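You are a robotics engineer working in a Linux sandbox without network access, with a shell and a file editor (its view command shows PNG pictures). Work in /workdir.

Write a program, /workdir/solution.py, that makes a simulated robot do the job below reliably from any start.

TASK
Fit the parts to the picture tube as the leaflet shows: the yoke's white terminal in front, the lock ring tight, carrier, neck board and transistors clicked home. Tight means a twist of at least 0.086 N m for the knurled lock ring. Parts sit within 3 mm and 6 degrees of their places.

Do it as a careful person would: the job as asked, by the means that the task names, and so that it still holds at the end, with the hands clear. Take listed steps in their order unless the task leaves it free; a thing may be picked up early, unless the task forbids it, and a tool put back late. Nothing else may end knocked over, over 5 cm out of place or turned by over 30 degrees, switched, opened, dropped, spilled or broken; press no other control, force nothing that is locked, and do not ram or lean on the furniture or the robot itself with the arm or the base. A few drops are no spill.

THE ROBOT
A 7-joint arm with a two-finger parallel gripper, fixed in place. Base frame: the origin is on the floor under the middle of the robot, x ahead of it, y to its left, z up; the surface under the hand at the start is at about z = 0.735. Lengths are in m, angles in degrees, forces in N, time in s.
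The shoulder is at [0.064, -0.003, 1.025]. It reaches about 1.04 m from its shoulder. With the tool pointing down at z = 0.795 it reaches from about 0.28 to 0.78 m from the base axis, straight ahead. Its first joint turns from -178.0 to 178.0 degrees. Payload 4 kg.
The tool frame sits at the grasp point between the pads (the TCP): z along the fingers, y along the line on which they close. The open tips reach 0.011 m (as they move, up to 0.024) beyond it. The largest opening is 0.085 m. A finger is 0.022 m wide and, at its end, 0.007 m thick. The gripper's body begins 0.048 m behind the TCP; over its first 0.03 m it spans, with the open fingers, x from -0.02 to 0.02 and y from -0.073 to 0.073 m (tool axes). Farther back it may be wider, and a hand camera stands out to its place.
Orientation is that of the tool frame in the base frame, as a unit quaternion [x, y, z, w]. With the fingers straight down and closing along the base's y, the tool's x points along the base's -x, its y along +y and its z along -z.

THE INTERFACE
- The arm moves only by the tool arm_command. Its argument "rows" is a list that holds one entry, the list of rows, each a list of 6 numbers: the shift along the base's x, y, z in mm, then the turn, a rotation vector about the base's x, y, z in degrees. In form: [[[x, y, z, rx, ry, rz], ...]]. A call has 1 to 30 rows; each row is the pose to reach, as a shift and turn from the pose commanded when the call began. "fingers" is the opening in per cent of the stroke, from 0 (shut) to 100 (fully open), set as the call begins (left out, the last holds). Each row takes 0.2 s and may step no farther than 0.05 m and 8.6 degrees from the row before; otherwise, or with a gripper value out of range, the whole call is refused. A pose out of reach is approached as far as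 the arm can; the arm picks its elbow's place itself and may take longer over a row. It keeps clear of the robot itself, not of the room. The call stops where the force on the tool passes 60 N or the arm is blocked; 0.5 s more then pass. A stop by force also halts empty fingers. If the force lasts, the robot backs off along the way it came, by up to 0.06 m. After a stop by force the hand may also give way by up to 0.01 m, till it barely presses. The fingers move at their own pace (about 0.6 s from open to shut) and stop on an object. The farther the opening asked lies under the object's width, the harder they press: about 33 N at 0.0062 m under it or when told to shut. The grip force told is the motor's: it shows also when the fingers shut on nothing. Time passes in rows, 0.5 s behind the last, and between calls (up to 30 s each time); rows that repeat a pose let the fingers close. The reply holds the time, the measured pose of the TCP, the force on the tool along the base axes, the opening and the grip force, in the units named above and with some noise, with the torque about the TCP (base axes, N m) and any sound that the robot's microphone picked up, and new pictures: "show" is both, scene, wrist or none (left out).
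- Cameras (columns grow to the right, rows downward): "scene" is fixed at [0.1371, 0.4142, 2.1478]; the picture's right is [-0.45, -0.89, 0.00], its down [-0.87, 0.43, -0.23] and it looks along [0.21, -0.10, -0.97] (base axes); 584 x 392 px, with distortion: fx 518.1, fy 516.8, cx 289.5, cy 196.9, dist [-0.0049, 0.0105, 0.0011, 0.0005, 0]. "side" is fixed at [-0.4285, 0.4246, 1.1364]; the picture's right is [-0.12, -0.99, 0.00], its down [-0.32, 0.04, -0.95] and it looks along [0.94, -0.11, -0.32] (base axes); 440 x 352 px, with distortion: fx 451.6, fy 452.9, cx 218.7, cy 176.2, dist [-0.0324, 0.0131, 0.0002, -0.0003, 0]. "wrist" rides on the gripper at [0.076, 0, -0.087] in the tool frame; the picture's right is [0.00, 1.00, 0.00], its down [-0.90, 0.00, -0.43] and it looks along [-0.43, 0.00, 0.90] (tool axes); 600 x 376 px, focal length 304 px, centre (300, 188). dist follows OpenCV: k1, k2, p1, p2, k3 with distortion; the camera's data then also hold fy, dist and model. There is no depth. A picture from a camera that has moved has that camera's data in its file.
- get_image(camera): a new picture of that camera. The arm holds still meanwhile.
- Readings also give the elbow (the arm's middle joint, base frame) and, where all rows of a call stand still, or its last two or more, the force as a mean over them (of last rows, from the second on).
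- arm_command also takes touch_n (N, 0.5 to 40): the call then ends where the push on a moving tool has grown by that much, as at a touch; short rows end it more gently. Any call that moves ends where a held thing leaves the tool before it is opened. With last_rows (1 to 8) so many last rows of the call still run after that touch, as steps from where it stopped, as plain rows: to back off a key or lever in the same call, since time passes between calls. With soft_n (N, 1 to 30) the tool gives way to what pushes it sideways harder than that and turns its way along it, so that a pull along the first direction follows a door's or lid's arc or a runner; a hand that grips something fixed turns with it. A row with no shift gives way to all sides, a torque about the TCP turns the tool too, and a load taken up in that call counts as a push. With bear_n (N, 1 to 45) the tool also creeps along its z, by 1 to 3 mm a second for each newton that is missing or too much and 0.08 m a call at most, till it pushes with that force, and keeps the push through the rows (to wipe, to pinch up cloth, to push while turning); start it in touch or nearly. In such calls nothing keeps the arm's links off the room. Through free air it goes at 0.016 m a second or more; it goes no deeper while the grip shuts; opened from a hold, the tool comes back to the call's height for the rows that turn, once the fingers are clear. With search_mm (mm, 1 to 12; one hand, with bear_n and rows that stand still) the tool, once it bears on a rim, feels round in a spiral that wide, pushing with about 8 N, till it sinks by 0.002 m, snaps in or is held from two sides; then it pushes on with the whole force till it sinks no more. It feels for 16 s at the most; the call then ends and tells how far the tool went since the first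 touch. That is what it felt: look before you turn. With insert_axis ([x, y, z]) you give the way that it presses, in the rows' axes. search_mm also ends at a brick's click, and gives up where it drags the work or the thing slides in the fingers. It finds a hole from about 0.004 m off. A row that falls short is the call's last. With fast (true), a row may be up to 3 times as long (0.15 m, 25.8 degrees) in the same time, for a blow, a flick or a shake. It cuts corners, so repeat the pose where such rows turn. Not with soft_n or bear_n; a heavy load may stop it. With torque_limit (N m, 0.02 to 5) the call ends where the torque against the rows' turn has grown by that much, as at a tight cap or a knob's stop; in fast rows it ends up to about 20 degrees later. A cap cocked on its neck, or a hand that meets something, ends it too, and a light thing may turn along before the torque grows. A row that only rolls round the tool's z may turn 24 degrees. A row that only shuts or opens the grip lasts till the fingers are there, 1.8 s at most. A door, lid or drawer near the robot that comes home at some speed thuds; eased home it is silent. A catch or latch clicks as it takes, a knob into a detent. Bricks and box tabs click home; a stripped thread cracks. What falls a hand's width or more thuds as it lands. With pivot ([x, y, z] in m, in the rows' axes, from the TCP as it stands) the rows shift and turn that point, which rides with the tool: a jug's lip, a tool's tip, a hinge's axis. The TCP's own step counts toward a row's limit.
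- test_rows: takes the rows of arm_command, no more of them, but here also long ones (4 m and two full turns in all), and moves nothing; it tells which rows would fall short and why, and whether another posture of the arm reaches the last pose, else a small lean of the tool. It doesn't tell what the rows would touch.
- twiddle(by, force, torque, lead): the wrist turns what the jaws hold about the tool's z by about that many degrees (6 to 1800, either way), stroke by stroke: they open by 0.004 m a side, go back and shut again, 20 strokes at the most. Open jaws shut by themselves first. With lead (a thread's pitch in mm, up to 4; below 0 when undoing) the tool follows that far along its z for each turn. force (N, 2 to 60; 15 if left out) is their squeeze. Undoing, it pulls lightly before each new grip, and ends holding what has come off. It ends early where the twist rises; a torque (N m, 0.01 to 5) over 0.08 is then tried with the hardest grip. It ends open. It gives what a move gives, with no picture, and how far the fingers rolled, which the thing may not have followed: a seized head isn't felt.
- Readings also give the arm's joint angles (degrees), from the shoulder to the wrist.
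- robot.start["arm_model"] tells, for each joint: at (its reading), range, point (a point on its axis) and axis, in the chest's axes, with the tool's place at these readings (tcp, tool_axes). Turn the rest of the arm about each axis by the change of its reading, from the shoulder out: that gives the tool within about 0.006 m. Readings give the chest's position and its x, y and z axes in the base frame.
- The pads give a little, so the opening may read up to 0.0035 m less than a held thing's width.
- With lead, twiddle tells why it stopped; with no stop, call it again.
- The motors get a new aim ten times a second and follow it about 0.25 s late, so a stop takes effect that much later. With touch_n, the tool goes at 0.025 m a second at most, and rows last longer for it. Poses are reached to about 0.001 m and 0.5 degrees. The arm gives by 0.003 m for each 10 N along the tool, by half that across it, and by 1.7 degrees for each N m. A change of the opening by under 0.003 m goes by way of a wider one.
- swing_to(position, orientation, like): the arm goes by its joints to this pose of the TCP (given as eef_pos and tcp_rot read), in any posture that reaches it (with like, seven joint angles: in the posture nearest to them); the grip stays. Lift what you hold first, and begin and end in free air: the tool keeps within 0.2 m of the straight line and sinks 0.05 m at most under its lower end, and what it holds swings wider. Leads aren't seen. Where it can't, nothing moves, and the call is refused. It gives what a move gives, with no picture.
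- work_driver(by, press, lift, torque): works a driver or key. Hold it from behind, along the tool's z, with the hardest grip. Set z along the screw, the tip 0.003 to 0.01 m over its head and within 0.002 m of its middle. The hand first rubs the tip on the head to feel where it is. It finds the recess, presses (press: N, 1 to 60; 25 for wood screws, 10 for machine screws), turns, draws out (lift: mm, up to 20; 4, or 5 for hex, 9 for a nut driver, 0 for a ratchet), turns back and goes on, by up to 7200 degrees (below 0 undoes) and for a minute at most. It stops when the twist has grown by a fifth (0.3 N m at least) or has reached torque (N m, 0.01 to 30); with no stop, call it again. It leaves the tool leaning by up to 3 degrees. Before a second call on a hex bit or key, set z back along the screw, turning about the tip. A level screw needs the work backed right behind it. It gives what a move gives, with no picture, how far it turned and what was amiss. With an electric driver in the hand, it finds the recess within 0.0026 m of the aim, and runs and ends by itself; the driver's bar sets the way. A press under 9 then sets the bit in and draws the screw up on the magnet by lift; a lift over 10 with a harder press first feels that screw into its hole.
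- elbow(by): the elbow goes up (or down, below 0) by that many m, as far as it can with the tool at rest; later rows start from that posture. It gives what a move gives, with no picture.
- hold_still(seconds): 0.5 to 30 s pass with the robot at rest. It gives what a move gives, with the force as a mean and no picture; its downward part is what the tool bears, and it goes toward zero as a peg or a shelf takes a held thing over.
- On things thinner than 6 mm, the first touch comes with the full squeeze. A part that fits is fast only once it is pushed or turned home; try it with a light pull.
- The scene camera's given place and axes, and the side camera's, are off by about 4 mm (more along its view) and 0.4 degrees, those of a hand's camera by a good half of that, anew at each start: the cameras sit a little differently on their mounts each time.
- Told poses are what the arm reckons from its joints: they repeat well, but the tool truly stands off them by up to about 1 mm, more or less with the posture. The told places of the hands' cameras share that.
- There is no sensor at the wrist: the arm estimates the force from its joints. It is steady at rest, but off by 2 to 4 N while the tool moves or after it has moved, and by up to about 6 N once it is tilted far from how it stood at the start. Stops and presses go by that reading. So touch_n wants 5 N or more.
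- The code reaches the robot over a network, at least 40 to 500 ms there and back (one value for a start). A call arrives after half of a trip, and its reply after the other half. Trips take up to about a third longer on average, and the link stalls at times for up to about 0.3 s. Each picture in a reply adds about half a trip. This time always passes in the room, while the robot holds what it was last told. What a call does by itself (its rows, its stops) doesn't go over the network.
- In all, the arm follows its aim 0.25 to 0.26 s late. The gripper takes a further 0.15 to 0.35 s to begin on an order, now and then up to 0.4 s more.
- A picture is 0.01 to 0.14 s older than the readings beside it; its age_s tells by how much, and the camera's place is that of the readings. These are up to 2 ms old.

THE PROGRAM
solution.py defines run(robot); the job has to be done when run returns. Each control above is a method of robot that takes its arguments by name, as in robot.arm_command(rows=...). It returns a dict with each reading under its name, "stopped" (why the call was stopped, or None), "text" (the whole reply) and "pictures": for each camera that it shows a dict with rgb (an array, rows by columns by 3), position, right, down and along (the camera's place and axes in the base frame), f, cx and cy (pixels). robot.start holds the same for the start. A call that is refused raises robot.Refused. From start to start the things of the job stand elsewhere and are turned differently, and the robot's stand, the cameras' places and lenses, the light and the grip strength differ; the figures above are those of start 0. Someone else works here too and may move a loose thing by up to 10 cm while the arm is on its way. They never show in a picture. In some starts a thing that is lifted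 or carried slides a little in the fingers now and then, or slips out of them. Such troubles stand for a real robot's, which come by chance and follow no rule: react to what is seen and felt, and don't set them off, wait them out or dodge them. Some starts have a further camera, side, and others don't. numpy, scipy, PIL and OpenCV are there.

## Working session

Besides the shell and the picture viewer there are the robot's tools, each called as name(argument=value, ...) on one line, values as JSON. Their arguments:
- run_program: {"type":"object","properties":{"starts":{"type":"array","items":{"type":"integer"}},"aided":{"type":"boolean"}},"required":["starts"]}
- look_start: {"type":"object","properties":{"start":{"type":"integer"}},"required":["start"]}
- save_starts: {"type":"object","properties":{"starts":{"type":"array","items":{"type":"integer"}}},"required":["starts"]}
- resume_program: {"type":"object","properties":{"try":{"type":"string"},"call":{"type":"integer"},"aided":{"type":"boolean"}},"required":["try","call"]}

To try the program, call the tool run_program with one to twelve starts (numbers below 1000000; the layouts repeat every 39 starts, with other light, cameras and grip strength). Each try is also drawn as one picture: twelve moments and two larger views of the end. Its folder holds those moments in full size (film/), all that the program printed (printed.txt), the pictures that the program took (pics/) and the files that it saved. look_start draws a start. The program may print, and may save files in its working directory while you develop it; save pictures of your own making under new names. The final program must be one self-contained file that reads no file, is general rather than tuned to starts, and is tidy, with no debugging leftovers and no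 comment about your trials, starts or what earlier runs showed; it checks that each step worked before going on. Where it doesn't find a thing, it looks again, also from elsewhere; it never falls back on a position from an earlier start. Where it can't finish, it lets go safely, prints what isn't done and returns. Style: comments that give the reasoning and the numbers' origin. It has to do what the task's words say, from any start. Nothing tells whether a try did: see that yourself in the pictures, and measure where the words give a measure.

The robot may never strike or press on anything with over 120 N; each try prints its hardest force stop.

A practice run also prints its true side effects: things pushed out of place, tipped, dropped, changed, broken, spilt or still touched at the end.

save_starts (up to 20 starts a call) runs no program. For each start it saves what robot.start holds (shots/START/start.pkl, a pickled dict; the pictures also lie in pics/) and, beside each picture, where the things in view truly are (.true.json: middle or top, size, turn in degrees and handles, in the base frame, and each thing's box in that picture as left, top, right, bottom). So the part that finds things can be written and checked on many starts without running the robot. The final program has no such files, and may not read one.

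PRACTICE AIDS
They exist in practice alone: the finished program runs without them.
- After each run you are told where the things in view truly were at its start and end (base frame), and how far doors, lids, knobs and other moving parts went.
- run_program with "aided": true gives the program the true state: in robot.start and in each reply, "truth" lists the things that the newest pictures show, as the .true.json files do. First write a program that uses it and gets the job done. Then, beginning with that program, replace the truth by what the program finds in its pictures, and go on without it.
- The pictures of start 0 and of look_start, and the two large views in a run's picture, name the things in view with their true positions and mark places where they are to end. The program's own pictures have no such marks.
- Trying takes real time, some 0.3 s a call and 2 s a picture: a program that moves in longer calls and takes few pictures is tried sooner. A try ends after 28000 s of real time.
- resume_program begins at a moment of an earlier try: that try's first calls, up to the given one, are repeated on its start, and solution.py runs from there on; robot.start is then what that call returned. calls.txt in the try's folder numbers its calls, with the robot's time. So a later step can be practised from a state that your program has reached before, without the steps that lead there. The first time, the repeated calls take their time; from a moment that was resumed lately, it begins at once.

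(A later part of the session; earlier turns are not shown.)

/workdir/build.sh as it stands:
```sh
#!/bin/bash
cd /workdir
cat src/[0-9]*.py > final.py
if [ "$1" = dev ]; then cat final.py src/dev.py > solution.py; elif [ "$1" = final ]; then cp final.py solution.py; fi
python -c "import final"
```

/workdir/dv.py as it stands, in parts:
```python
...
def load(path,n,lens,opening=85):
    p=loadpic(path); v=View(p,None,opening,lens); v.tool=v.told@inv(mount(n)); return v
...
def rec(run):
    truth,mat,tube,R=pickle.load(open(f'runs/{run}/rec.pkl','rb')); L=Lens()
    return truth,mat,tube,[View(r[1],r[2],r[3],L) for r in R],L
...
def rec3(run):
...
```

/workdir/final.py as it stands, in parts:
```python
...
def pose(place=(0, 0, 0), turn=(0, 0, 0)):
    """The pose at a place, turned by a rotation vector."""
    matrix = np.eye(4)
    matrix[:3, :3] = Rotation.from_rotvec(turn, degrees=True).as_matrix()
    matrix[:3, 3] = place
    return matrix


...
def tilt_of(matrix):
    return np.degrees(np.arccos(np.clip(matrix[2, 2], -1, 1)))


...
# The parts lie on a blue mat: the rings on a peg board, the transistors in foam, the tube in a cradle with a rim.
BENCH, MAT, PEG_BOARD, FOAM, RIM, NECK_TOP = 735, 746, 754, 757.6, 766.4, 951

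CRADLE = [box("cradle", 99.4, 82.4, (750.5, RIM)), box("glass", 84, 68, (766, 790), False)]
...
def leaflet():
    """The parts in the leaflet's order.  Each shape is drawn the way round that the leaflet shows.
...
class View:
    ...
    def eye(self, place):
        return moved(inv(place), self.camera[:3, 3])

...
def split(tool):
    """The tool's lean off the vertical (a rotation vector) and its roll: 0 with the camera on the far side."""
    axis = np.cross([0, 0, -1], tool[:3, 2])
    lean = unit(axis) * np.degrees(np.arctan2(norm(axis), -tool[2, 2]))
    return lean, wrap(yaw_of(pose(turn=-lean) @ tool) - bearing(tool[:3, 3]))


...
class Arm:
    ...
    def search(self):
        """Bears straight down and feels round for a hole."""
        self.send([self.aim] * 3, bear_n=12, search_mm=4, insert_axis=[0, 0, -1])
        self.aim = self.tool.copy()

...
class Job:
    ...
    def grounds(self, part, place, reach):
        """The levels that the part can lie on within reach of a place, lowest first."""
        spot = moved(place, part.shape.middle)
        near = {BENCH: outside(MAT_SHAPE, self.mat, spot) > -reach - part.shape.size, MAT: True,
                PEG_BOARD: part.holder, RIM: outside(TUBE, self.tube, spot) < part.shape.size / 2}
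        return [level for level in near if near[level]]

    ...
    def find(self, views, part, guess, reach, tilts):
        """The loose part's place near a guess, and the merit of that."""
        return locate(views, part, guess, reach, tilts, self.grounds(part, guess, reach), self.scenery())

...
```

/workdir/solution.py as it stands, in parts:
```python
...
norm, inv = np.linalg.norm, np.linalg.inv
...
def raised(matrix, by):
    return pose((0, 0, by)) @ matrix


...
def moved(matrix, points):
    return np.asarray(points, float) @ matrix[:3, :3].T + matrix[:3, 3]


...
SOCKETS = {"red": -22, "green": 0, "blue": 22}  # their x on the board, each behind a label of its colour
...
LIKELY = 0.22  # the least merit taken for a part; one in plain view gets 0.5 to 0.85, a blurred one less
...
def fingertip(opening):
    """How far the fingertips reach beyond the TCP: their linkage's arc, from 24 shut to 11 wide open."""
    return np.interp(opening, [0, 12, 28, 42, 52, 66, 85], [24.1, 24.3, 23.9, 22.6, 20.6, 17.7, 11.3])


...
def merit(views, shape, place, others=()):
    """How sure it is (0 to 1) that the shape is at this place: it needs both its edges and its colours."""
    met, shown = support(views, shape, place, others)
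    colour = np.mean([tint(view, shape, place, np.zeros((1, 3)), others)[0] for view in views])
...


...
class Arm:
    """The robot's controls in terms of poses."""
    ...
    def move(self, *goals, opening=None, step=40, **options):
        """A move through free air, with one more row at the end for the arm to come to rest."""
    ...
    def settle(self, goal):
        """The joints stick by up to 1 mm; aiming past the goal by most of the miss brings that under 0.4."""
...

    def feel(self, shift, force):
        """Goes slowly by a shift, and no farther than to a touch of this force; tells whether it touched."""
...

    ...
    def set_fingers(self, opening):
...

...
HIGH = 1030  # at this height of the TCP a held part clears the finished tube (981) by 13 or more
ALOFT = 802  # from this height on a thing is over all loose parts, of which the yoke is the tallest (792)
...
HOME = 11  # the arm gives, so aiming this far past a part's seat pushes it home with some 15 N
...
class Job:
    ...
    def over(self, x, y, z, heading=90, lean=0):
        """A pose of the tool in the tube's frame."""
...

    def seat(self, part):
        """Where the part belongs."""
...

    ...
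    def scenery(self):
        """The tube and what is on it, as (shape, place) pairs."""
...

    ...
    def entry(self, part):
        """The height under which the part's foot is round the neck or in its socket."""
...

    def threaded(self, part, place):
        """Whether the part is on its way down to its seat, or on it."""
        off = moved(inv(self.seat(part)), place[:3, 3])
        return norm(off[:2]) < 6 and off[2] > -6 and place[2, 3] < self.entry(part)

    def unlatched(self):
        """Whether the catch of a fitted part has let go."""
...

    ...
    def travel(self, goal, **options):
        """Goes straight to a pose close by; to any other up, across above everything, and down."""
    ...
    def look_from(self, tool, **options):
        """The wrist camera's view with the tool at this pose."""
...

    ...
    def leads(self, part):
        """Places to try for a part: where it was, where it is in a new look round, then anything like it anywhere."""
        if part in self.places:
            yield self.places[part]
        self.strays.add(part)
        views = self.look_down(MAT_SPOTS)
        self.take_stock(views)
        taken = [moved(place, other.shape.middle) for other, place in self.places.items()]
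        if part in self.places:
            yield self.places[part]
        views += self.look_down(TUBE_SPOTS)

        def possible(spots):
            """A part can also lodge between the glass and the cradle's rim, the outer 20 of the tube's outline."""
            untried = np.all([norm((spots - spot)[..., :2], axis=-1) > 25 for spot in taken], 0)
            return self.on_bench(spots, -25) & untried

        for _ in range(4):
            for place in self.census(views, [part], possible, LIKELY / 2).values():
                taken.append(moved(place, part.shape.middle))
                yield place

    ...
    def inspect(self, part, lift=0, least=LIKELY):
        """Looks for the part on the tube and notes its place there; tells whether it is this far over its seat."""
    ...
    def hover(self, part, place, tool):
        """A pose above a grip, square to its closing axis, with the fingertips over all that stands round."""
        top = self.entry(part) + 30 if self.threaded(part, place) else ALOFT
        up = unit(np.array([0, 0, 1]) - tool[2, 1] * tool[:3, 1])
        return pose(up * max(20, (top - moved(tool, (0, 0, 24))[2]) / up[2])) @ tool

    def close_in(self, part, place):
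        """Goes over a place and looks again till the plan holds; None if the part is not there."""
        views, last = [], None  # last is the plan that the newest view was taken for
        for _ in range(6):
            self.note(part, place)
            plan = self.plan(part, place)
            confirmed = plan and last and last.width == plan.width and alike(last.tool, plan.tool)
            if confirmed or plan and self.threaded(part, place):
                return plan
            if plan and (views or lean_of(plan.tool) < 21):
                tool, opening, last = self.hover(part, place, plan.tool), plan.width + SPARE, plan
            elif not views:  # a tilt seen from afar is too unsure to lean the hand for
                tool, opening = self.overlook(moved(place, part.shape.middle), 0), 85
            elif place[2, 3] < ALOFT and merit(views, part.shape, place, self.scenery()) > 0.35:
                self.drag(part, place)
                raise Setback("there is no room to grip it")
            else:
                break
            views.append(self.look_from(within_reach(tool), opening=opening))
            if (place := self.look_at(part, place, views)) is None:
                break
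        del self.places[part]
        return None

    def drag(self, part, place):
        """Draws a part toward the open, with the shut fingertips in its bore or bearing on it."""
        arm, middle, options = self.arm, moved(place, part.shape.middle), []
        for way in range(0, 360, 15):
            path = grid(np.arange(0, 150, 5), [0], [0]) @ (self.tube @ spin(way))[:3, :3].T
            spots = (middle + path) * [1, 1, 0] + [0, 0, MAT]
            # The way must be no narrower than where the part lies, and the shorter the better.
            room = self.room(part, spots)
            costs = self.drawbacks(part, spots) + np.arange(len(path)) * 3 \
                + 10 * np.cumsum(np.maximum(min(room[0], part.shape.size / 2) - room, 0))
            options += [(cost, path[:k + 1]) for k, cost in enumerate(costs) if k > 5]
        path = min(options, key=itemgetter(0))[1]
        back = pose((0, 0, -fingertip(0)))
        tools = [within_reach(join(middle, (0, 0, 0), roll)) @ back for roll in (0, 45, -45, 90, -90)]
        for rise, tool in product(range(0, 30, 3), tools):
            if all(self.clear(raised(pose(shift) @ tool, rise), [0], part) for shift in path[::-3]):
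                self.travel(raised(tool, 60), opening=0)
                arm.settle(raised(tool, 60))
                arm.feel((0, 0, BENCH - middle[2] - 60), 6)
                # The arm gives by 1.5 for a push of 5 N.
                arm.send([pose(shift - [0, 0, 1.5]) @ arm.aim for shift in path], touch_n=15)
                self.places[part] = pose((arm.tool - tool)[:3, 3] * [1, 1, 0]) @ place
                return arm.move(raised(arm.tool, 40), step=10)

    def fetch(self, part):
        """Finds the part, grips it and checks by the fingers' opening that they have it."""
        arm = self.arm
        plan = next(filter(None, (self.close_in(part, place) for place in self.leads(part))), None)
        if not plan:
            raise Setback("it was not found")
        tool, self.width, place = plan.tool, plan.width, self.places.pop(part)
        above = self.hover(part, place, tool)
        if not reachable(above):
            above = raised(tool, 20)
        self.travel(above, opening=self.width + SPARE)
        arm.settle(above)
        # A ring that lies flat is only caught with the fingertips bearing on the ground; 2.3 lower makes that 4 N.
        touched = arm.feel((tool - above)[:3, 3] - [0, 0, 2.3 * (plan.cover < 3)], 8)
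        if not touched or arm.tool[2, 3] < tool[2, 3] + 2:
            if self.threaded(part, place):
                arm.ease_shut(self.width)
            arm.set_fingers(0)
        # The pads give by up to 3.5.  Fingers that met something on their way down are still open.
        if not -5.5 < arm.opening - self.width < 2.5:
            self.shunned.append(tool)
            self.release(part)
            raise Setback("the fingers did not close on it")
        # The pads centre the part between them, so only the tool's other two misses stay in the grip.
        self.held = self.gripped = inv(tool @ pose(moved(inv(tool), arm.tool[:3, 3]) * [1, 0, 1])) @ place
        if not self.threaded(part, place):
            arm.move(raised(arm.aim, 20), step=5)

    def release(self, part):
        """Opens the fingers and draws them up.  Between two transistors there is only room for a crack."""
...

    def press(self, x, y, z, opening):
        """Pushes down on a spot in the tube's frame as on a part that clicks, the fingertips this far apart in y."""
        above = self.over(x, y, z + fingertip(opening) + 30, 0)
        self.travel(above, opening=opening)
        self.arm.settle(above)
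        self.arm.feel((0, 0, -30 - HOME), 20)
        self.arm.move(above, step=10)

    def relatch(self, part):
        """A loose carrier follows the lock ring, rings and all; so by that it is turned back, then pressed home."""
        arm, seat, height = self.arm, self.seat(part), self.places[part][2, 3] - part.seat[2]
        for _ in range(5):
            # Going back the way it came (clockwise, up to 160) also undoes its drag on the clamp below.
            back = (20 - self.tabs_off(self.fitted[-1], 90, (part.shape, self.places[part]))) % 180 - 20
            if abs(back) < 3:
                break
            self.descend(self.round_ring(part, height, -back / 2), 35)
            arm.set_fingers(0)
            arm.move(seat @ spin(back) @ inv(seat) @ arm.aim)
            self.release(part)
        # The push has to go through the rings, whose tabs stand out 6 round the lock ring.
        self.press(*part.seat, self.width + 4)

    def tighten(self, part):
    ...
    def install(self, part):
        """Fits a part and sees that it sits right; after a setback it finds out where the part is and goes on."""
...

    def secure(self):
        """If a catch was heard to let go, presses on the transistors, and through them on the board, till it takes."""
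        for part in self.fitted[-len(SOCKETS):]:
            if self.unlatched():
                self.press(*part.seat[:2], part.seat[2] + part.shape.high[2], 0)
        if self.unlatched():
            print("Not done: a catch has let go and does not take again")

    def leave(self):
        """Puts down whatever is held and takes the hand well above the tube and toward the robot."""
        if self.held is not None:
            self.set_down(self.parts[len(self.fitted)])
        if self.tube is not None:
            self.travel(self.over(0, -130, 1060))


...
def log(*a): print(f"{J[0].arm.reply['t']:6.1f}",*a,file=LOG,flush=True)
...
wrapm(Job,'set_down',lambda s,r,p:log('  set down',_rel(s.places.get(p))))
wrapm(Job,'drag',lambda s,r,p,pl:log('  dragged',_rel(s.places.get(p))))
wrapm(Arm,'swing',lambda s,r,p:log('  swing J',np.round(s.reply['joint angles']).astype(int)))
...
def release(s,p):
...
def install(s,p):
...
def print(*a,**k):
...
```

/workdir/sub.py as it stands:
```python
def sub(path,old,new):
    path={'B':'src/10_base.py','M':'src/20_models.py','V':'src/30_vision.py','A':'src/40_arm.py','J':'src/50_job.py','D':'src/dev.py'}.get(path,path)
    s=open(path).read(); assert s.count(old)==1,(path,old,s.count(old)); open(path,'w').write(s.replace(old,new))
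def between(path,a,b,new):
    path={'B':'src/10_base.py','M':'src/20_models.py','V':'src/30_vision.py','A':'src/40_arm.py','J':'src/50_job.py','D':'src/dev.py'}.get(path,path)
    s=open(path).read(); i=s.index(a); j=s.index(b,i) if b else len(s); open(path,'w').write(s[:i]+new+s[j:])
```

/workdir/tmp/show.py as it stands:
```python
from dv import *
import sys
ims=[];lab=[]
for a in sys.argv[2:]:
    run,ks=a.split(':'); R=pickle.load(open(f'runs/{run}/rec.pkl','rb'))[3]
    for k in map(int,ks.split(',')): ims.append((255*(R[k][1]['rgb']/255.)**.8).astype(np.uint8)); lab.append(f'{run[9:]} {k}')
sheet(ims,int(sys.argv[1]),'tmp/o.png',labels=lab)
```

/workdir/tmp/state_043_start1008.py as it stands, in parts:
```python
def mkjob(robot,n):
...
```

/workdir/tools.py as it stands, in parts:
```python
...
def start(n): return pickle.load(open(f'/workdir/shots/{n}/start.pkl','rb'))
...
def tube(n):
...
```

```bash
cd /workdir; cut -c1-200 $(ls -d runs/* | tail -1)/log.txt; grep -n "144[0-9]\.\|145[0-9]\.\|143[5-9]\." runs/053_start1008/calls.txt
```

```text
 984.5    send 32 {'fingers': 0.0} aim [ -22.    -6.  1034.6] tool [ -21.7   -5.8 1034.6] [ 44  29  16  70  -8  82 -74] [-1.1, 0.3, -0.6]
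 989.3    send 21 {'touch_n': 20} aim [-22.   -6.  993.6] tool [-22.   -5.4 993.6] [ 44  30  16  76  -8  75 -74] [-1.2, 0.4, 1.2]
 991.1    send 6 {} aim [ -22.    -6.  1034.6] tool [ -22.4   -6.  1035.1] [ 44  29  16  71  -8  82 -74] [-2.0, -0.5, 0.9]
 992.2    send 2 {'fingers': 0.0} aim [  -0.    -6.  1034.6] tool [   0.2   -5.7 1035.4] [ 42  30  16  70  -8  82 -72] [-1.4, -0.3, 0.1]
 997.0    send 21 {'touch_n': 20} aim [  0.   -6.  993.6] tool [ -0.1  -5.9 993.8] [ 42  31  16  75  -8  75 -72] [-1.6, 0.2, 1.0]
 998.9    send 6 {} aim [  -0.    -6.  1034.6] tool [  -0.2   -5.9 1035.2] [ 42  30  16  70  -8  82 -72] [-1.9, 0.5, -0.2]
 999.9    send 2 {'fingers': 0.0} aim [  22.    -6.  1034.6] tool [  22.    -5.4 1034.7] [ 39  30  16  68  -8  82 -70] [-1.7, 0.1, 0.8]
1000.9    send 2 {} aim [  22.    -6.4 1034.5] tool [  21.7   -5.6 1035.1] [ 39  30  16  68  -8  82 -70] [-1.8, -0.1, 0.6]
1002.0    send 2 {} aim [  22.2   -6.7 1034.2] tool [  21.7   -5.6 1035. ] [ 39  30  16  68  -8  82 -70] [-1.8, 0.0, 0.6]
1003.0    send 2 {} aim [  22.3   -7.  1033.9] tool [  22.2   -6.6 1034. ] [ 39  30  16  69  -8  82 -69] [-1.7, 0.2, 0.7]
1007.8    send 21 {'touch_n': 20} aim [ 22.3  -7.  992.9] tool [ 22.4  -6.6 993.2] [ 39  32  16  74  -8  76 -69] [-1.0, 1.0, 0.8]
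1009.7    send 6 {} aim [  22.    -6.  1034.6] tool [  21.9   -6.2 1034.9] [ 39  30  16  68  -8  82 -70] [-2.0, 0.8, 0.1]
1010.7    send 2 {'fingers': 0.0} aim [   0.     0.  1005.1] tool [  -0.7    0.3 1005.4] [ 42  31  16  72  -8  78 -72] [-0.8, -0.5, -0.2]
1011.7    send 2 {} aim [   0.5   -0.2 1004.9] tool [  -0.4    0.2 1005.7] [ 42  31  16  72  -8  78 -72] [-1.2, -0.4, -0.3]
1012.8    send 2 {} aim [   0.8   -0.3 1004.5] tool [   1.1   -0.3 1004.4] [ 41  31  16  72  -8  77 -72] [-1.0, -0.4, -0.1]
1013.8    send 2 {} aim [   0.    -0.2 1005. ] tool [  -0.5    0.2 1005.4] [ 42  31  16  72  -8  78 -72] [-0.7, -0.5, -0.3]
1018.6    send 21 {'touch_n': 20} aim [  0.   -0.2 964. ] tool [ -0.5  -0.1 974.5] [ 41  32  15  77  -8  72 -71] [-5.5, -2.8, 15.3]
1018.6     lag [-0.3  0.5 10.5] shift [  0.   0. -41.]
1020.5    send 6 {} aim [   0.     0.  1005.1] tool [   0.2    0.1 1005.2] [ 41  31  15  73  -8  77 -72] [-2.6, 0.7, -0.5]
1021.5    send 2 {'fingers': 0.0} aim [   4.    -0.  1005.1] tool [   4.     0.3 1005.2] [ 41  31  15  72  -8  77 -72] [-2.4, 0.7, -0.5]
1026.3    send 21 {'touch_n': 20} aim [  4.   -0.  964.1] tool [  3.9  -0.  974.7] [ 41  32  15  76  -8  72 -71] [-5.7, -1.3, 16.1]
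1026.3     lag [-0.1  0.1 10.6] shift [  0.   0. -41.]
1028.2    send 6 {} aim [   4.    -0.  1005.1] tool [   3.6   -0.2 1005.6] [ 41  31  15  72  -8  77 -72] [-2.5, 0.8, -0.1]
1028.2 end; real 56
518:518 1435.3 s arm_command
519:519 1436.9 s arm_command
520:520 1437.9 s arm_command
521:521 1439.0 s arm_command
522:522 1443.8 s arm_command
523:523 1445.6 s arm_command
524:524 1446.7 s arm_command
525:525 1451.5 s arm_command
526:526 1453.3 s arm_command
527:527 1458.4 s arm_command
```

```bash
cd /workdir && ./build.sh dev; cat tmp/state_043_start1008.py >> solution.py; cat >> solution.py <<'E'
def _run(robot):
    job=mkjob(robot,16); arm=job.arm
    log('start',moved(inv(job.tube),arm.tool[:3,3]),robot.start['text'])
    send=Arm.send
    def s2(self,poses,look=False,**o):
        r=send(self,poses,look,**o); log('   send',len(poses),o,'aim',moved(inv(job.tube),self.aim[:3,3]),'tool',moved(inv(job.tube),self.tool[:3,3]),np.round(self.reply['joint angles']).astype(int),self.reply['ft_force'],self.reply['stopped']); return r
    Arm.send=s2
    arm.feel((0,0,-41),20); log(arm.reply['text']); arm.send([arm.aim],look=True); arm.move(raised(arm.aim,41),step=10,look=True)
E
```

```text
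(no output)
```

resume_program(try="053_start1008", call=524, aided=true)

```text
start 1008: the program ran to its end; ended at 1454 s after 3 calls; force stops 0; side effects: none; picture: runs/055_start1008/film.png
truly, at the start (base frame, m): picture tube middle [0.5, 0.281, 0.848], turned -45.0 degrees; deflection yoke middle [0.572, 0.093, 0.769], turned -80.0 degrees; yoke clamp middle [0.814, 0.126, 0.751], turned -59.0 degrees; black magnet ring middle [0.307, 0.526, 0.765], turned -45.0 degrees; black magnet ring middle [0.292, 0.413, 0.765], turned -45.0 degrees; white spacer ring middle [0.194, 0.513, 0.765], turned -45.0 degrees; red magnet ring middle [0.406, 0.427, 0.765], turned -45.0 degrees; red magnet ring middle [0.243, 0.463, 0.765], turned -45.0 degrees; white spacer ring middle [0.356, 0.476, 0.765], turned -45.0 degrees; blue magnet ring middle [0.341, 0.363, 0.765], turned -45.0 degrees; blue magnet ring middle [0.258, 0.576, 0.765], turned -45.0 degrees; ring carrier middle [0.645, 0.048, 0.767], turned -45.0 degrees; knurled lock ring middle [0.723, 0.142, 0.751], turned -167.0 degrees; neck board middle [0.788, 0.052, 0.757], turned -45.0 degrees; red gun transistor middle [0.733, -0.002, 0.765], turned -45.0 degrees; green gun transistor middle [0.679, -0.055, 0.765], turned -45.0 degrees
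truly, at the end (base frame, m): picture tube middle [0.5, 0.281, 0.848], turned -45.0 degrees; deflection yoke middle [0.501, 0.281, 0.861], turned -47.0 degrees; yoke clamp middle [0.503, 0.279, 0.889], turned -47.0 degrees; black magnet ring middle [0.5, 0.281, 0.9], turned 133.0 degrees; black magnet ring middle [0.5, 0.281, 0.903], turned 133.0 degrees; white spacer ring middle [0.5, 0.281, 0.906], turned 133.0 degrees; red magnet ring middle [0.5, 0.282, 0.912], turned 133.0 degrees; red magnet ring middle [0.5, 0.282, 0.909], turned 134.0 degrees; blue magnet ring middle [0.5, 0.281, 0.918], turned 134.0 degrees; blue magnet ring middle [0.5, 0.281, 0.921], turned 134.0 degrees; ring carrier middle [0.5, 0.281, 0.915], turned 133.0 degrees; knurled lock ring middle [0.5, 0.281, 0.927], turned -4.0 degrees; neck board middle [0.5, 0.281, 0.953], turned -45.0 degrees; red gun transistor middle [0.481, 0.292, 0.968], turned -45.0 degrees; green gun transistor middle [0.499, 0.274, 0.969], turned -45.0 degrees; blue gun transistor middle [0.512, 0.261, 0.968], turned -45.0 degrees
```

```bash
cd /workdir; cut -c1-260 $(ls -d runs/* | tail -1)/log.txt | grep -v "^chest\|^elbow"
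```

```text
1446.6 start [   0.1   -5.7 1042.7] t: 1446.6
eef_pos: [0.4967, 0.277, 1.0427]
tcp_rot: [0.923, -0.385, -0.001, 0.002]
ft_force: [-1.5, -0.1, 0.2]
ft_torque: [-0.26, -0.13, 0.16]
width: 0.0
finger_force: 23.8
joint angles: [34.1, 29.3, 3.3, 67.9, -1.5, 83.0, -76.4]
joints allow a turn about the tool's z of: [110.0, -290.0]
1451.5    send 21 {'touch_n': 20} aim [   0.1   -5.7 1001.7] tool [  -0.1   -4.8 1007.2] [ 34  30   3  73  -2  77 -76] [-2.9, -0.2, 10.4] None
1451.5     lag [0.5 0.8 5.5] shift [  0.   0. -41.]
1451.5 t: 1451.5
eef_pos: [0.4972, 0.2778, 1.0072]
tcp_rot: [0.923, -0.385, 0.001, 0.0]
ft_force: [-2.9, -0.2, 10.4]
ft_torque: [-0.24, -0.15, 0.03]
width: 0.0
finger_force: 20.3
joint angles: [34.2, 30.2, 3.2, 73.1, -1.6, 76.7, -76.4]
joints allow a turn about the tool's z of: [140.0, -290.0]
1452.3    send 1 {} aim [   0.1   -5.7 1001.7] tool [  -0.    -5.  1007.2] [ 34  30   3  73  -2  77 -76] [-2.7, -0.3, 10.0] None
1454.2    send 6 {} aim [   0.1   -5.7 1042.7] tool [   0.5   -5.5 1043.5] [ 34  29   3  68  -2  83 -76] [-2.3, -0.4, -0.6] None
1454.2 end; real 862
```

```bash
cd /workdir && cat > tmp/e.py <<'E'
from sub import *
between('J','    def press(self, x, y, z, opening):','    def relatch(','')
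sub('J','''        self.press(*part.seat, self.width + 4)
''','''        above = self.over(0, 0, part.seat[2] + fingertip(self.width + 4) + 30, 0)
        self.travel(above, opening=self.width + 4)
        arm.settle(above)
        arm.feel((0, 0, -30 - HOME), 20)
        self.release(part)
''')
between('J','    def secure(self):','    def leave(self):','''    def secure(self):
        """If a catch has let go since it took, fits the transistors anew, which pushes the board home as well."""
        for part in self.parts[-len(SOCKETS):]:
            if self.unlatched():
                self.fitted.remove(part)
                self.parts = [*self.fitted, part]
                self.inspect(part)
                self.install(part)
        if self.unlatched():
            print("Not done: a catch has let go and does not take again")

''')
E
./py tmp/e.py && ./build.sh && awk 'length>120{print FILENAME": "FNR}' src/[0-9]*.py
./build.sh dev; cat tmp/state_043_start1008.py >> solution.py; cat >> solution.py <<'E'
def _run(robot):
    job=mkjob(robot,16); arm=job.arm; arm.catches=4
    T=lambda:[(t['name'],t['foot_top_z'][0],t['yaw'],t['tilt']) for t in arm.reply['truth'] if 'trans' in t['name'] or 'board' in t['name']]
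    arm.move(raised(arm.aim,5),opening=70,look=True); log(T())
    job.secure(); log(arm.catches,T())
    job.leave()
E
```

```text
(no output)
```

resume_program(try="053_start1008", call=524, aided=true)

```text
start 1008: the program ran to its end; ended at 1810 s after 48 calls; force stops 0; side effects: none; picture: runs/056_start1008/film.png
truly, at the start (base frame, m): picture tube middle [0.5, 0.281, 0.848], turned -45.0 degrees; deflection yoke middle [0.572, 0.093, 0.769], turned -80.0 degrees; yoke clamp middle [0.814, 0.126, 0.751], turned -59.0 degrees; black magnet ring middle [0.307, 0.526, 0.765], turned -45.0 degrees; black magnet ring middle [0.292, 0.413, 0.765], turned -45.0 degrees; white spacer ring middle [0.194, 0.513, 0.765], turned -45.0 degrees; red magnet ring middle [0.406, 0.427, 0.765], turned -45.0 degrees; red magnet ring middle [0.243, 0.463, 0.765], turned -45.0 degrees; white spacer ring middle [0.356, 0.476, 0.765], turned -45.0 degrees; blue magnet ring middle [0.341, 0.363, 0.765], turned -45.0 degrees; blue magnet ring middle [0.258, 0.576, 0.765], turned -45.0 degrees; ring carrier middle [0.645, 0.048, 0.767], turned -45.0 degrees; knurled lock ring middle [0.723, 0.142, 0.751], turned -167.0 degrees; neck board middle [0.788, 0.052, 0.757], turned -45.0 degrees; red gun transistor middle [0.733, -0.002, 0.765], turned -45.0 degrees; green gun transistor middle [0.679, -0.055, 0.765], turned -45.0 degrees
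truly, at the end (base frame, m): picture tube middle [0.5, 0.281, 0.848], turned -45.0 degrees; deflection yoke middle [0.501, 0.281, 0.861], turned -47.0 degrees; yoke clamp middle [0.503, 0.279, 0.889], turned -47.0 degrees; black magnet ring middle [0.5, 0.281, 0.9], turned 133.0 degrees; black magnet ring middle [0.5, 0.281, 0.903], turned 133.0 degrees; white spacer ring middle [0.5, 0.281, 0.906], turned 133.0 degrees; red magnet ring middle [0.5, 0.282, 0.912], turned 133.0 degrees; red magnet ring middle [0.5, 0.282, 0.909], turned 134.0 degrees; white spacer ring middle [0.5, 0.281, 0.915], turned 134.0 degrees; blue magnet ring middle [0.5, 0.281, 0.918], turned 134.0 degrees; blue magnet ring middle [0.5, 0.281, 0.921], turned 134.0 degrees; ring carrier middle [0.5, 0.281, 0.915], turned 133.0 degrees; knurled lock ring middle [0.5, 0.281, 0.927], turned -4.0 degrees; neck board middle [0.5, 0.281, 0.953], turned -45.0 degrees; red gun transistor middle [0.481, 0.293, 0.968], turned -45.0 degrees; green gun transistor middle [0.5, 0.274, 0.974], turned -45.0 degrees
green transistor: there is no room to grip it
green transistor: there is no room to grip it
green transistor: there is no room to grip it
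green transistor: there is no room to grip it
green transistor: there is no room to grip it
green transistor: there is no room to grip it
green transistor: there is no room to grip it
ABORT setbacks
```

```bash
cd /workdir; cut -c1-230 $(ls -d runs/* | tail -1)/log.txt | grep -v "^chest\|^elbow"
```

```text
1447.7 [('neck board', 0.942, -45.0, 0), ('red gun transistor', 0.955, -45.0, 0), ('green gun transistor', 0.959, -45.0, 23)]
1452.0     track [0.1 0.3 0. ] y0.3 t0.0 [0.59]
1452.0   inspect#0 True [0. 0. 0.] y0.1 t0.0 [0.68, 0.69] ERR[-0.2  0.7 -0.5] y-0.3 truetilt 0
1452.0 == red transistor
1452.0   plan c6 w12 lean 0 roll -80 inpart [ 0.   0.  36.3] y0.0 t0.0 0.0s
1469.5   fetched w 12.0 J [ 37  30   4  77  -2  74 -78]
1470.6   in_hand#1 True change [ 0.3 -1.1 -0. ] y-0.5 t0.1 [0.49, 0.45] ERR[-0.1  1.3 -0.5] y-0.8 truetilt 1
1470.6     track [-0.1  0.4  0. ] y-0.2 t0.0 [0.69]
1475.0     lag [ 0.5 -0.4  4.2] shift [ 0.  0. -4.]
1476.4     lag [ 0.5 -0.4 10.7] shift [ 0.   0.  -6.7]
1478.2      > heard: pop
1479.3   in_hand#2 True change [0.3 0.1 0. ] y-0.3 t0.2 [0.53, 0.56] ERR[ 0.6  0.7 -0.2] y-1.1 truetilt 0
1479.3     track [ 0.1 -0.2  0. ] y0.1 t0.0 [0.71]
1487.7      > heard: snap
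1487.7     lag [ 0.6 -0.1  4.2] shift [  0.    0.  -22.1]
1489.1     lag [ 0.8  0.  10.8] shift [ 0.   0.  -6.8]
1489.1   release w 12.0 at [ 0.2  0.5 -0.2] y-0.2 t0.4 F [-5.4, -3.0, 17.1]
1497.3     track [-0.1 -0.   0. ] y0.1 t0.0 [0.57]
1497.3   inspect#3 True [0. 0. 0.] y0.3 t0.0 [0.68, 0.68] ERR[ 0.4  0.1 -0.5] y-0.1 truetilt 0
1498.7     track [-0. -0.  0.] y0.2 t0.0 [0.57]
1498.7   inspect#4 False None [0.11, 0.16] 
1498.7 == green transistor
1512.0 stock: missing ['green transistor'] 37s
1549.5   plan INDIRECT c65 w12 lean 10 roll 2 inpart [-10.1  -0.   40.8] y180.0 t10.0 1.7s
1564.4   locate#11 1 10 [-92.5  75.3 757.2] y-102.0 t87.2 0.34 [0.34, 0.3, 0.35, 0.38, 0.44, 0.08] ERR[ -97.    81.2 -201.8] y77.9 truetilt 23
1578.6   locate#12 2 6 [-60.3  75.9 761.1] y58.3 t88.7 0.51 [0.44, 0.22, 0.23, 0.32, 0.56, 0.09] ERR[ -64.8   81.8 -197.9] y58.1 truetilt 23
1578.6   plan None 2.0s
1578.6   dragged [-60.3  75.9 761.1] y58.3 t88.7
1578.6 !!!! green transistor: there is no room to grip it
1578.6   plan None 1.8s
1606.0   locate#13 1 10 [-59.8  75.7 760.7] y2.3 t87.6 0.36 [0.46, 0.2, 0.21, 0.29, 0.45, 0.19] ERR[ -64.3   81.6 -198.3] y2.1 truetilt 23
1619.5   locate#14 2 6 [-59.9  75.6 760.7] y1.3 t87.6 0.37 [0.42, 0.23, 0.22, 0.15, 0.12, 0.06] ERR[ -64.4   81.5 -198.3] y1.1 truetilt 23
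1619.5   plan None 1.8s
1619.5   dragged [-59.9  75.6 760.7] y1.3 t87.6
1619.5 !!!! green transistor: there is no room to grip it
1619.5   plan None 1.8s
1632.1   locate#15 1 10 [-62.2  74.4 757.4] y25.0 t77.6 0.31 [0.41, 0.18, 0.19, 0.4, 0.36, 0.1] ERR[ -66.7   80.3 -201.6] y24.8 truetilt 23
1645.7   locate#16 2 6 [-60.7  76.5 760.4] y-9.7 t83.9 0.39 [0.44, 0.29, 0.32, 0.23, 0.42, 0.16] ERR[ -65.3   82.4 -198.6] y-9.9 truetilt 23
1645.7   plan None 1.7s
1645.7   dragged [-60.7  76.5 760.4] y-9.7 t83.9
1645.7 !!!! green transistor: there is no room to grip it
1645.7   plan None 1.9s
1672.8   locate#17 1 10 [-72.6  74.9 760.3] y-92.4 t89.4 0.35 [0.37, 0.21, 0.14, 0.45, 0.33, 0.05] ERR[ -77.1   80.8 -198.7] y87.4 truetilt 23
1686.6   locate#18 2 6 [-92.3  76.5 761.5] y55.6 t90.9 0.48 [0.27, 0.19, 0.19, 0.25, 0.53, 0.06] ERR[ -96.8   82.4 -197.5] y55.3 truetilt 23
1686.6   plan None 1.8s
1686.6   dragged [-92.3  76.5 761.5] y55.6 t90.9
1686.6 !!!! green transistor: there is no room to grip it
1686.6   plan None 1.8s
1712.9   locate#19 1 10 [-72.6  74.7 760.3] y-92.7 t89.9 0.31 [0.37, 0.21, 0.21, 0.41, 0.37, 0.06] ERR[ -77.1   80.7 -198.7] y87.2 truetilt 23
1726.5   locate#20 2 6 [-92.1  76.4 761.3] y84.1 t90.2 0.48 [0.19, 0.24, 0.23, 0.29, 0.53, 0.07] ERR[ -96.6   82.3 -197.7] y83.9 truetilt 23
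1726.5   plan None 1.7s
1726.5   dragged [-92.1  76.4 761.3] y84.1 t90.2
1726.5 !!!! green transistor: there is no room to grip it
1726.5   plan None 1.9s
1752.0   locate#21 1 10 [-92.2  76.4 761.4] y84.3 t90.2 0.36 [0.46, 0.2, 0.2, 0.22, 0.36, 0.06] ERR[ -96.7   82.3 -197.6] y84.1 truetilt 23
1767.3   locate#22 2 6 [-92.2  76.4 761.3] y84.2 t90.2 0.49 [0.54, 0.2, 0.3, 0.23, 0.5, 0.09] ERR[ -96.7   82.4 -197.7] y84.0 truetilt 23
1767.3   plan None 2.0s
1767.3   dragged [-92.2  76.4 761.3] y84.2 t90.2
1767.3 !!!! green transistor: there is no room to grip it
1767.3   plan None 1.9s
1794.5   locate#23 1 10 [-91.7  76.  761. ] y130.2 t87.0 0.37 [0.47, 0.19, 0.23, 0.27, 0.37, 0.09] ERR[ -96.3   81.9 -198. ] y-49.9 truetilt 23
1809.7   locate#24 2 6 [-92.   76.4 761.1] y112.4 t89.1 0.5 [0.55, 0.27, 0.23, 0.36, 0.43, 0.08] ERR[ -96.5   82.3 -197.9] y-67.8 truetilt 23
1809.7   plan None 2.0s
1809.7   dragged [-92.   76.4 761.1] y112.4 t89.1
1809.7 !!!! green transistor: there is no room to grip it
1809.7 end; real 508
```

```bash
cd /workdir && python - <<'E'
import glob,re
for f in sorted(glob.glob('runs/0*/log.txt')):
    L=open(f).read().split('\n'); cur=''; tf=0
    for i,l in enumerate(L):
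        if '==' in l: cur=l.split('==')[1]
        if 'fetched' in l: tf=float(l.split()[0])
        if 'left the tool' in l and 'STOP' in l and not any('DROPPED' in x for x in L[max(0,i-2):i+3]):
            print(f[5:-8],cur,'dt',round(float(l.split()[0])-tf,1),re.search(r'row \d+',l)[0],l[l.rfind('at'):])
E
grep -n "def locate" -A62 src/30_vision.py
```

```text
014_start5  yoke dt 1.4 row 4 ]
016_start27  yoke dt 2.6 row 9 ]
016_start32  yoke dt 2.3 row 8 ]
017_start27  yoke dt 97.2 row 6 at [169.5   6.3 823.7]
018_start69  green transistor dt 5.9 row 26 at [ 209.5  -65.3 1030.2]
018_start75  green transistor dt 3.9 row 17 at [ 113.9  -36.9 1030.1]
019_start69  clamp dt 1.0 row 1 at [341.5  95.2 784.9]
019_start69  clamp dt 52.5 row 6 at [344.4  90.  793.3]
020_start0  dt 67.0 row 3 at [212.4  91.2 780.7]
020_start0  dt 208.0 row 3 at [204.5  89.8 823.9]
024_start75  neck board dt 2.3 row 9 at [ 329.2   44.2 1031.2]
032_start121  yoke dt 2.4 row 7 at [ 180.2  -78.8 1028.9]
033_start118  yoke dt 77.2 row 6 at [134.6   5.7 835.8]
354:def locate(views, part, guess, reach, tilts, grounds, others):
355-    """Looks for a loose part within reach of a guess, on any of these levels; gives its place and the merit of that.
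356-
357-    The last view is searched and all are fitted.  One view leaves height and tilt unsure, so a place other
358-    than upright on the part's own level has to earn its keep: its merit is docked.
359-    """
360-    view, shape, step = views[-1], part.shape, max(1.5, reach / 10)
361-    shifts, pixel = grid(steps(reach, step), steps(reach, step), [0]), view.pixels(moved(guess, shape.middle))
362-    near = norm(view.eye(guess)) < FAR
363-
364-    def starts(ways, levels, count):
365-        seeds = []
366-        for way, level in product(ways, levels):
367-            attitude = spin(yaw_of(guess)) @ way
368-            middle = moved(attitude, shape.middle)
369-            seeds.append(pose(view.on_level(pixel, level + middle[2] - shape.foot(attitude)) - middle) @ attitude)
370-        rough = scan(views, shape, seeds, shifts, step, others)[:count]
371-        return scan(views, shape, rough, shifts / 5, step / 5, others) if reach > 15 else rough
372-
373-    def consider(places, spread, docked):
374-        place, score = best_fit(views, shape, places, spread, others)
375-        if score > LIKELY and part.marked:
376-            turned, _ = best_turn(views, part, place, part.period / 2, others)
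377-            place, score = best_fit(views, shape, [turned], spread, others)
378-        sunk = grounds[0] - shape.foot(place) if score else 0  # one view can have it 4 too deep
379-        return place, score - docked - 0.03 * max(sunk - 4, 0)
380-
381-    def upright(level):
382-        docked = 0.04 / len(views) * (level != part.level)
383-        return consider(starts(*attitudes(part, 0), [level], 2), part.spread(3, 0.3, 0.01, 5), docked)
384-
385-    options = [upright(part.level)]
386-    place, score = options[0]
387-    if score > 0.6 or not tilts:
388-        return place, score
389-    options += [upright(level) for level in grounds if part.stands and level != part.level]
390-    fallen = [starts(ways, grounds if near else [MAT], 3) for tilt in tilts for ways in attitudes(part, tilt)]
391-    for places in [[guess] + [place] * (place is not None), *fallen]:
392-        if near:
393-            places = places[:1] + home_in(views, shape, places, others)
394-        options.append(consider(places, part.spread(4, 5, 8, 8), 0.1 / len(views)))
395-    place, score = max(options, key=itemgetter(1))
396-    if score > LIKELY and tilt_of(place) > 45:  # what has fallen over touches the ground, which is known better
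397-        lift = min((level - shape.foot(place) for level in (*grounds, FOAM)), key=abs)
398-        place = raised(place, lift * (abs(lift) < 2.5))
399-    return place, score
400-
401-
402-def share_out(finds, parts, enough):
403-    """Each part takes the best (merit, shape, place) of its shape whose spot no better find has claimed."""
404-    places, spots = {}, []
405-    for score, shape, place in sorted(finds, key=lambda find: -find[0]):
406-        spot = moved(place, shape.middle)
407-        takers = [part for part in parts if part.shape is shape and part not in places]
408-        if takers and score > enough and all(norm((spot - other)[:2]) > 22 for other in spots):
409-            places[takers[0]] = place
410-            spots.append(spot)
411-    return places, spots
412-
413-
414-def find_mat(picture):
415-    """The mat's rough place from the overhead camera, and how clearly it stands out.
416-
```

```bash
cd /workdir && ls runs/056_start1008/pics | grep png | head -12 | tr '\n' ' '; ./py tmp/show.py 2 056_start1008:0,4 2>&1 | tail -2
```

```text
585_wrist.png 586_wrist.png 596_wrist.png 602_wrist.png 611_wrist.png 612_wrist.png 613_wrist.png 614_wrist.png 615_wrist.png 616_wrist.png 618_wrist.png 619_wrist.png 
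```

View /workdir/tmp/o.png

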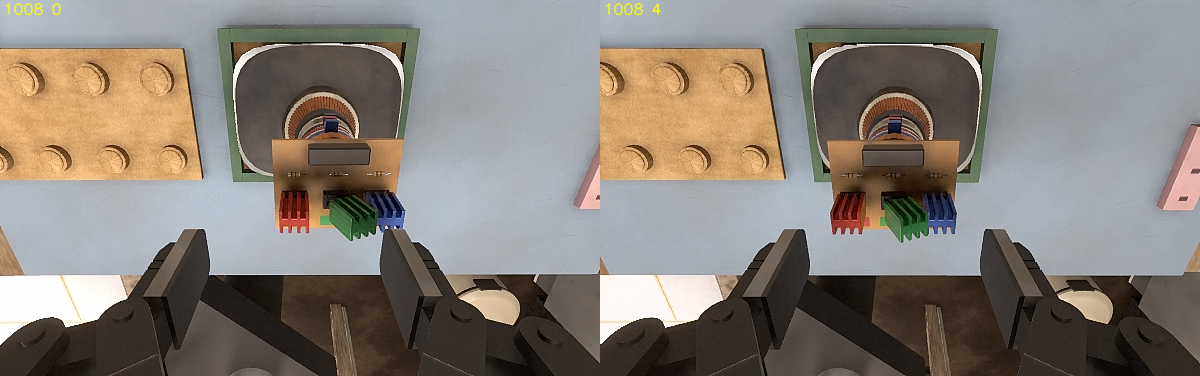

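```bash
cd /workdir && cat dv.py | head -40; cat > tmp/e.py <<'E'
from sub import *
sub('J','''        spot = moved(place, part.shape.middle)
        near = {''','''        spot = moved(place, part.shape.middle)
        if spot[2] > NECK_TOP:
            return [BOARD_TOP, SOCKET_TOP]
        near = {''')
sub('M','''BENCH, MAT, PEG_BOARD, FOAM, RIM, NECK_TOP = 735, 746, 754, 757.6, 766.4, 951
''','''BENCH, MAT, PEG_BOARD, FOAM, RIM = 735, 746, 754, 757.6, 766.4
NECK_TOP, BOARD_TOP, SOCKET_TOP = 951, 954, 960.2
''')
E
./py tmp/e.py; ./build.sh; cat > tmp/t40.py <<'E'
import sys; sys.path.insert(0,'/workdir')
from dv import *
import time
from multiprocessing import Pool
def go(a):
    run,ks,fit_,n=a
    V=rec3(run); vs=[V[k] for k in ks]
    job=Job.__new__(Job); job.parts=leaflet(); job.fitted=[job.parts[k] for k in fit_]; job.tube=vs[-1].tube; job.mat=pickle.load(open(f'runs/{run}/rec.pkl','rb'))[1]
    part=job.parts[n]; t=time.time()
    guess=job.tube@pose((0,0,SOCKET_TOP))@pose(-part.shape.middle)
    place,score=job.find(vs,part,guess,35,part.tilts)
    d=inv(job.tube)@place if place is not None else np.eye(4)
    return run,ks,part.name,round(score,2),moved(d,part.shape.middle).round(1),round(tilt_of(d)),round(time.time()-t)
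jobs=[('056_start1008',[k],list(range(14))+[15],14) for k in (0,3,4)]
for run in ['035_start157','035_start160','035_start163','035_start171','035_start175','035_start185','035_start190','040_start196']:
    V=rec3(run)
    for n in (12,13,14):
        k=[i for i,v in enumerate(V) if v.n==n and v.tag=='inspect'][-1]
        jobs.append((run,[k],list(range(n+1)),n+1))
for r in Pool(4).imap(go,jobs): print(*r,flush=True)
E
nproc; ./py tmp/t40.py
```

```text
from final import *
import tools, json, glob, pickle, time
from tools import sheet, loadpic
np.set_printoptions(suppress=True,precision=2,linewidth=200)
def mount(n):
    s=tools.start(n); T=np.eye(4); T[:3,:3]=Rotation.from_quat(s['tcp_rot']).as_matrix(); T[:3,3]=np.array(s['eef_pos'])*1000
    return inv(T)@View(s['pictures']['wrist'],T,85,Lens()).told
def tubepose(n):
    o,R=tools.tube(n); return pose(o*1000,(0,0,np.degrees(np.arctan2(R[1,0],R[0,0]))))
def load(path,n,lens,opening=85):
    p=loadpic(path); v=View(p,None,opening,lens); v.tool=v.told@inv(mount(n)); return v
def overlay(v,shape,place,half=None,size=400,others=(),draw=True):
    c=v.pixels(moved(place,shape.middle))
    if half is None: half=np.abs(v.pixels(moved(place,shape.edges[0]))-c).max()*1.2+3
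    k=size/2/half
    M=np.array([[k,0,size/2-k*c[0]],[0,k,size/2-k*c[1]]])
    im=cv2.warpAffine(v.rgb,M,(size,size),flags=cv2.INTER_CUBIC)
    im=(255*(im/255.)**0.75).astype(np.uint8)
    if draw:
        P,W,N=v.outline(shape,place,others)
        for p,w in zip(v.pixels(moved(place,P))*k+M[:,2],W):
            cv2.circle(im,(int(p[0]*8),int(p[1]*8)),9,(0,255,0) if w>0.52 else (0,255,255),-1,cv2.LINE_AA,3)
    return im
def evid(views,shape,place):
    s=0;n=0
    for v in views:
        P,W,N=v.outline(shape,place)
        off,cl=v.nearest_edges(v.pixels(moved(place,P)),N,2.5)
        s+=(W*cl*(np.exp(-(off/0.6)**2)+0.5*np.exp(-(off/1.6)**2))).sum(); n+=W.sum()
    return s/n
def tune(make,prm,views,place,spread=[3,3,.01,.01,.01,2],rounds=(2.0,1.0,0.5)):
    prm=dict(prm)
    for r in rounds:
        for k in prm:
            c=prm[k]+np.linspace(-r,r,11)
            e=[evid(views,make(**{**prm,k:x}),place) for x in c]
            prm[k]=round(float(c[np.argmax(e)]),2)
        place=fit(views,make(**prm),place,spread)
    print(prm,round(max(e),3)); return make(**prm),place
def rec(run):
2
056_start1008 [0] green transistor 0.56 [  4.8  -4.9 973.7] 24 20
056_start1008 [3] green transistor 0.5 [  4.9  -6.3 972.7] 24 21
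056_start1008 [4] green transistor 0.53 [  4.7  -5.7 973.4] 23 20
035_start157 [56] red transistor 0.06 [ -1.2  38.7 970.2] 21 19
035_start157 [59] green transistor 0.02 [  0.1 -10.6 964.4] 34 23
035_start157 [62] blue transistor 0.09 [ -2.9  33.4 970. ] 26 22
035_start160 [59] red transistor 0.03 [ -1.3  33.4 957.2] 90 22
035_start160 [62] green transistor 0.0 [ 0.   0.  13.4] 0 23
035_start160 [65] blue transistor 0.06 [ -3.1  33.5 968.8] 25 26
035_start163 [68] red transistor 0.02 [  1.7  33.6 962.3] 91 23
035_start163 [71] green transistor 0.0 [ 0.   0.  13.4] 0 24
035_start163 [75] blue transistor 0.09 [ 20.7  -6.5 967.3] 38 26
035_start171 [61] red transistor 0.03 [  2.8  36.6 963.1] 89 20
035_start171 [64] green transistor 0.0 [ 0.   0.  13.4] 0 20
035_start171 [68] blue transistor 0.1 [ 21.9  -6.3 968.2] 39 21
035_start175 [64] red transistor 0.03 [  0.3  39.6 964.9] 14 20
035_start175 [67] green transistor 0.0 [ 0.   0.  13.4] 0 21
035_start175 [71] blue transistor 0.08 [ 19.8  -4.5 971. ] 38 21
035_start185 [60] red transistor 0.04 [  6.3  43.8 967. ] 165 20
035_start185 [64] green transistor 0.0 [ 0.   0.  13.4] 0 22
035_start185 [69] blue transistor 0.05 [ -2.5  32.4 964. ] 29 22
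035_start190 [60] red transistor 0.03 [  5.6  49.1 973.6] 169 19
035_start190 [64] green transistor 0.0 [  2.6 -10.1 965.5] 35 22
035_start190 [67] blue transistor 0.02 [ -3.3  35.6 969.9] 32 23
040_start196 [56] red transistor 0.08 [-19.9  -5.7 968.8] 35 17
040_start196 [59] green transistor 0.09 [ -1.6  -5.3 970. ] 37 16
040_start196 [64] blue transistor 0.09 [ 20.2  -5.5 970.3] 38 16
```

```bash
cd /workdir && cat > tmp/e.py <<'E'
from sub import *
sub('J','''        """Whether the part is on its way down to its seat, or on it."""
        off = moved(inv(self.seat(part)), place[:3, 3])
        return norm(off[:2]) < 6 and off[2] > -6 and place[2, 3] < self.entry(part)
''','''        """Whether the part is on its way down to its seat, or on it.  A plug that leans is not in its socket."""
        off, leans = moved(inv(self.seat(part)), place[:3, 3]), part.angular and tilt_of(place) > 10
        return norm(off[:2]) < 6 and off[2] > -6 and place[2, 3] < self.entry(part) and not leans
''')
sub('J','''        """Places to try for a part: where it was, where it is in a new look round, then anything like it anywhere."""
        if part in self.places:
            yield self.places[part]
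        self.strays.add(part)
''','''        """Places to try for a part: where it was, where it is in a new look round, then anything like it anywhere."""
        if part in self.places:
            yield self.places[part]
        self.strays.add(part)
        if part.seat[2] > NECK_TOP:  # a transistor can fall on the board
            views = [self.look_from(self.over(0, 0, HIGH - 10, heading), opening=70) for heading in (30, 90)]
            place, score = self.find(views, part, raised(self.tube, SOCKET_TOP) @ pose(-part.shape.middle), 35, part.tilts)
            if score > LIKELY:
                yield place
''')
sub('J','''            place, score = self.find(views, part, raised(self.tube, SOCKET_TOP) @ pose(-part.shape.middle), 35, part.tilts)
''','''            guess = raised(self.tube, SOCKET_TOP) @ pose(-part.shape.middle)
            place, score = self.find(views, part, guess, 35, part.tilts)
''')
sub('J','top = self.entry(part) + 30 if self.threaded(part, place) else ALOFT','top = self.entry(part) + 30 if place[2, 3] > ALOFT else ALOFT')
sub('J','''            arm.move(raised(arm.aim, 20), step=5)
''','''            arm.move(raised(arm.aim, 45 if place[2, 3] > ALOFT else 20), step=5)  # clear of the sockets or the holder
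''')
sub('J','''            elif place[2, 3] < ALOFT and merit(views, part.shape, place, self.scenery()) > 0.35:
                self.drag(part, place)
''','''            elif place[2, 3] < ALOFT and merit(views, part.shape, place, self.scenery()) > 0.35 \\
                    and self.drag(part, place):
''')
sub('J','''with the shut fingertips in its bore or bearing on it."""''','''with the shut fingertips in its bore or bearing on it; tells if it could."""''')
sub('J','''                return arm.move(raised(arm.tool, 40), step=10)
''','''                arm.move(raised(arm.tool, 40), step=10)
                return True
        return False
''')
sub('D',"log('  dragged',_rel","log('  dragged',r,_rel")
E
./py tmp/e.py && ./build.sh && awk 'length>120{print FILENAME": "FNR}' src/[0-9]*.py
./build.sh dev; cat tmp/state_043_start1008.py >> solution.py; cat >> solution.py <<'E'
def _run(robot):
    job=mkjob(robot,16); arm=job.arm; arm.catches=4
    T=lambda:[(t['name'][:5],moved(inv(job.tube),np.array(t['centre'])*1000),t['yaw'],t['tilt']) for t in arm.reply['truth'] if 'trans' in t['name'] or 'board' in t['name']]
    arm.move(raised(arm.aim,5),opening=70,look=True); log(T())
    job.parts=job.parts[:13]+[job.parts[14],job.parts[13],job.parts[15]]
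    job.secure(); log(arm.catches,T())
    # pull one out and drop it on the board
    part=next(p for p in job.parts if 'red t' in p.name); job.fitted.remove(part); job.parts=[*job.fitted,part]
    job.inspect(part); job.fetch(part); arm.move(raised(arm.aim,20),step=4); arm.move(pose(job.tube[:3,:3]@[2,5,0])@arm.aim); arm.set_fingers(30); job.held=None
    arm.move(raised(arm.aim,10),opening=70,look=True); log('DROPPED',T())
    job.install(part); log(arm.catches,T())
    job.leave()
E
```

```text
(no output)
```

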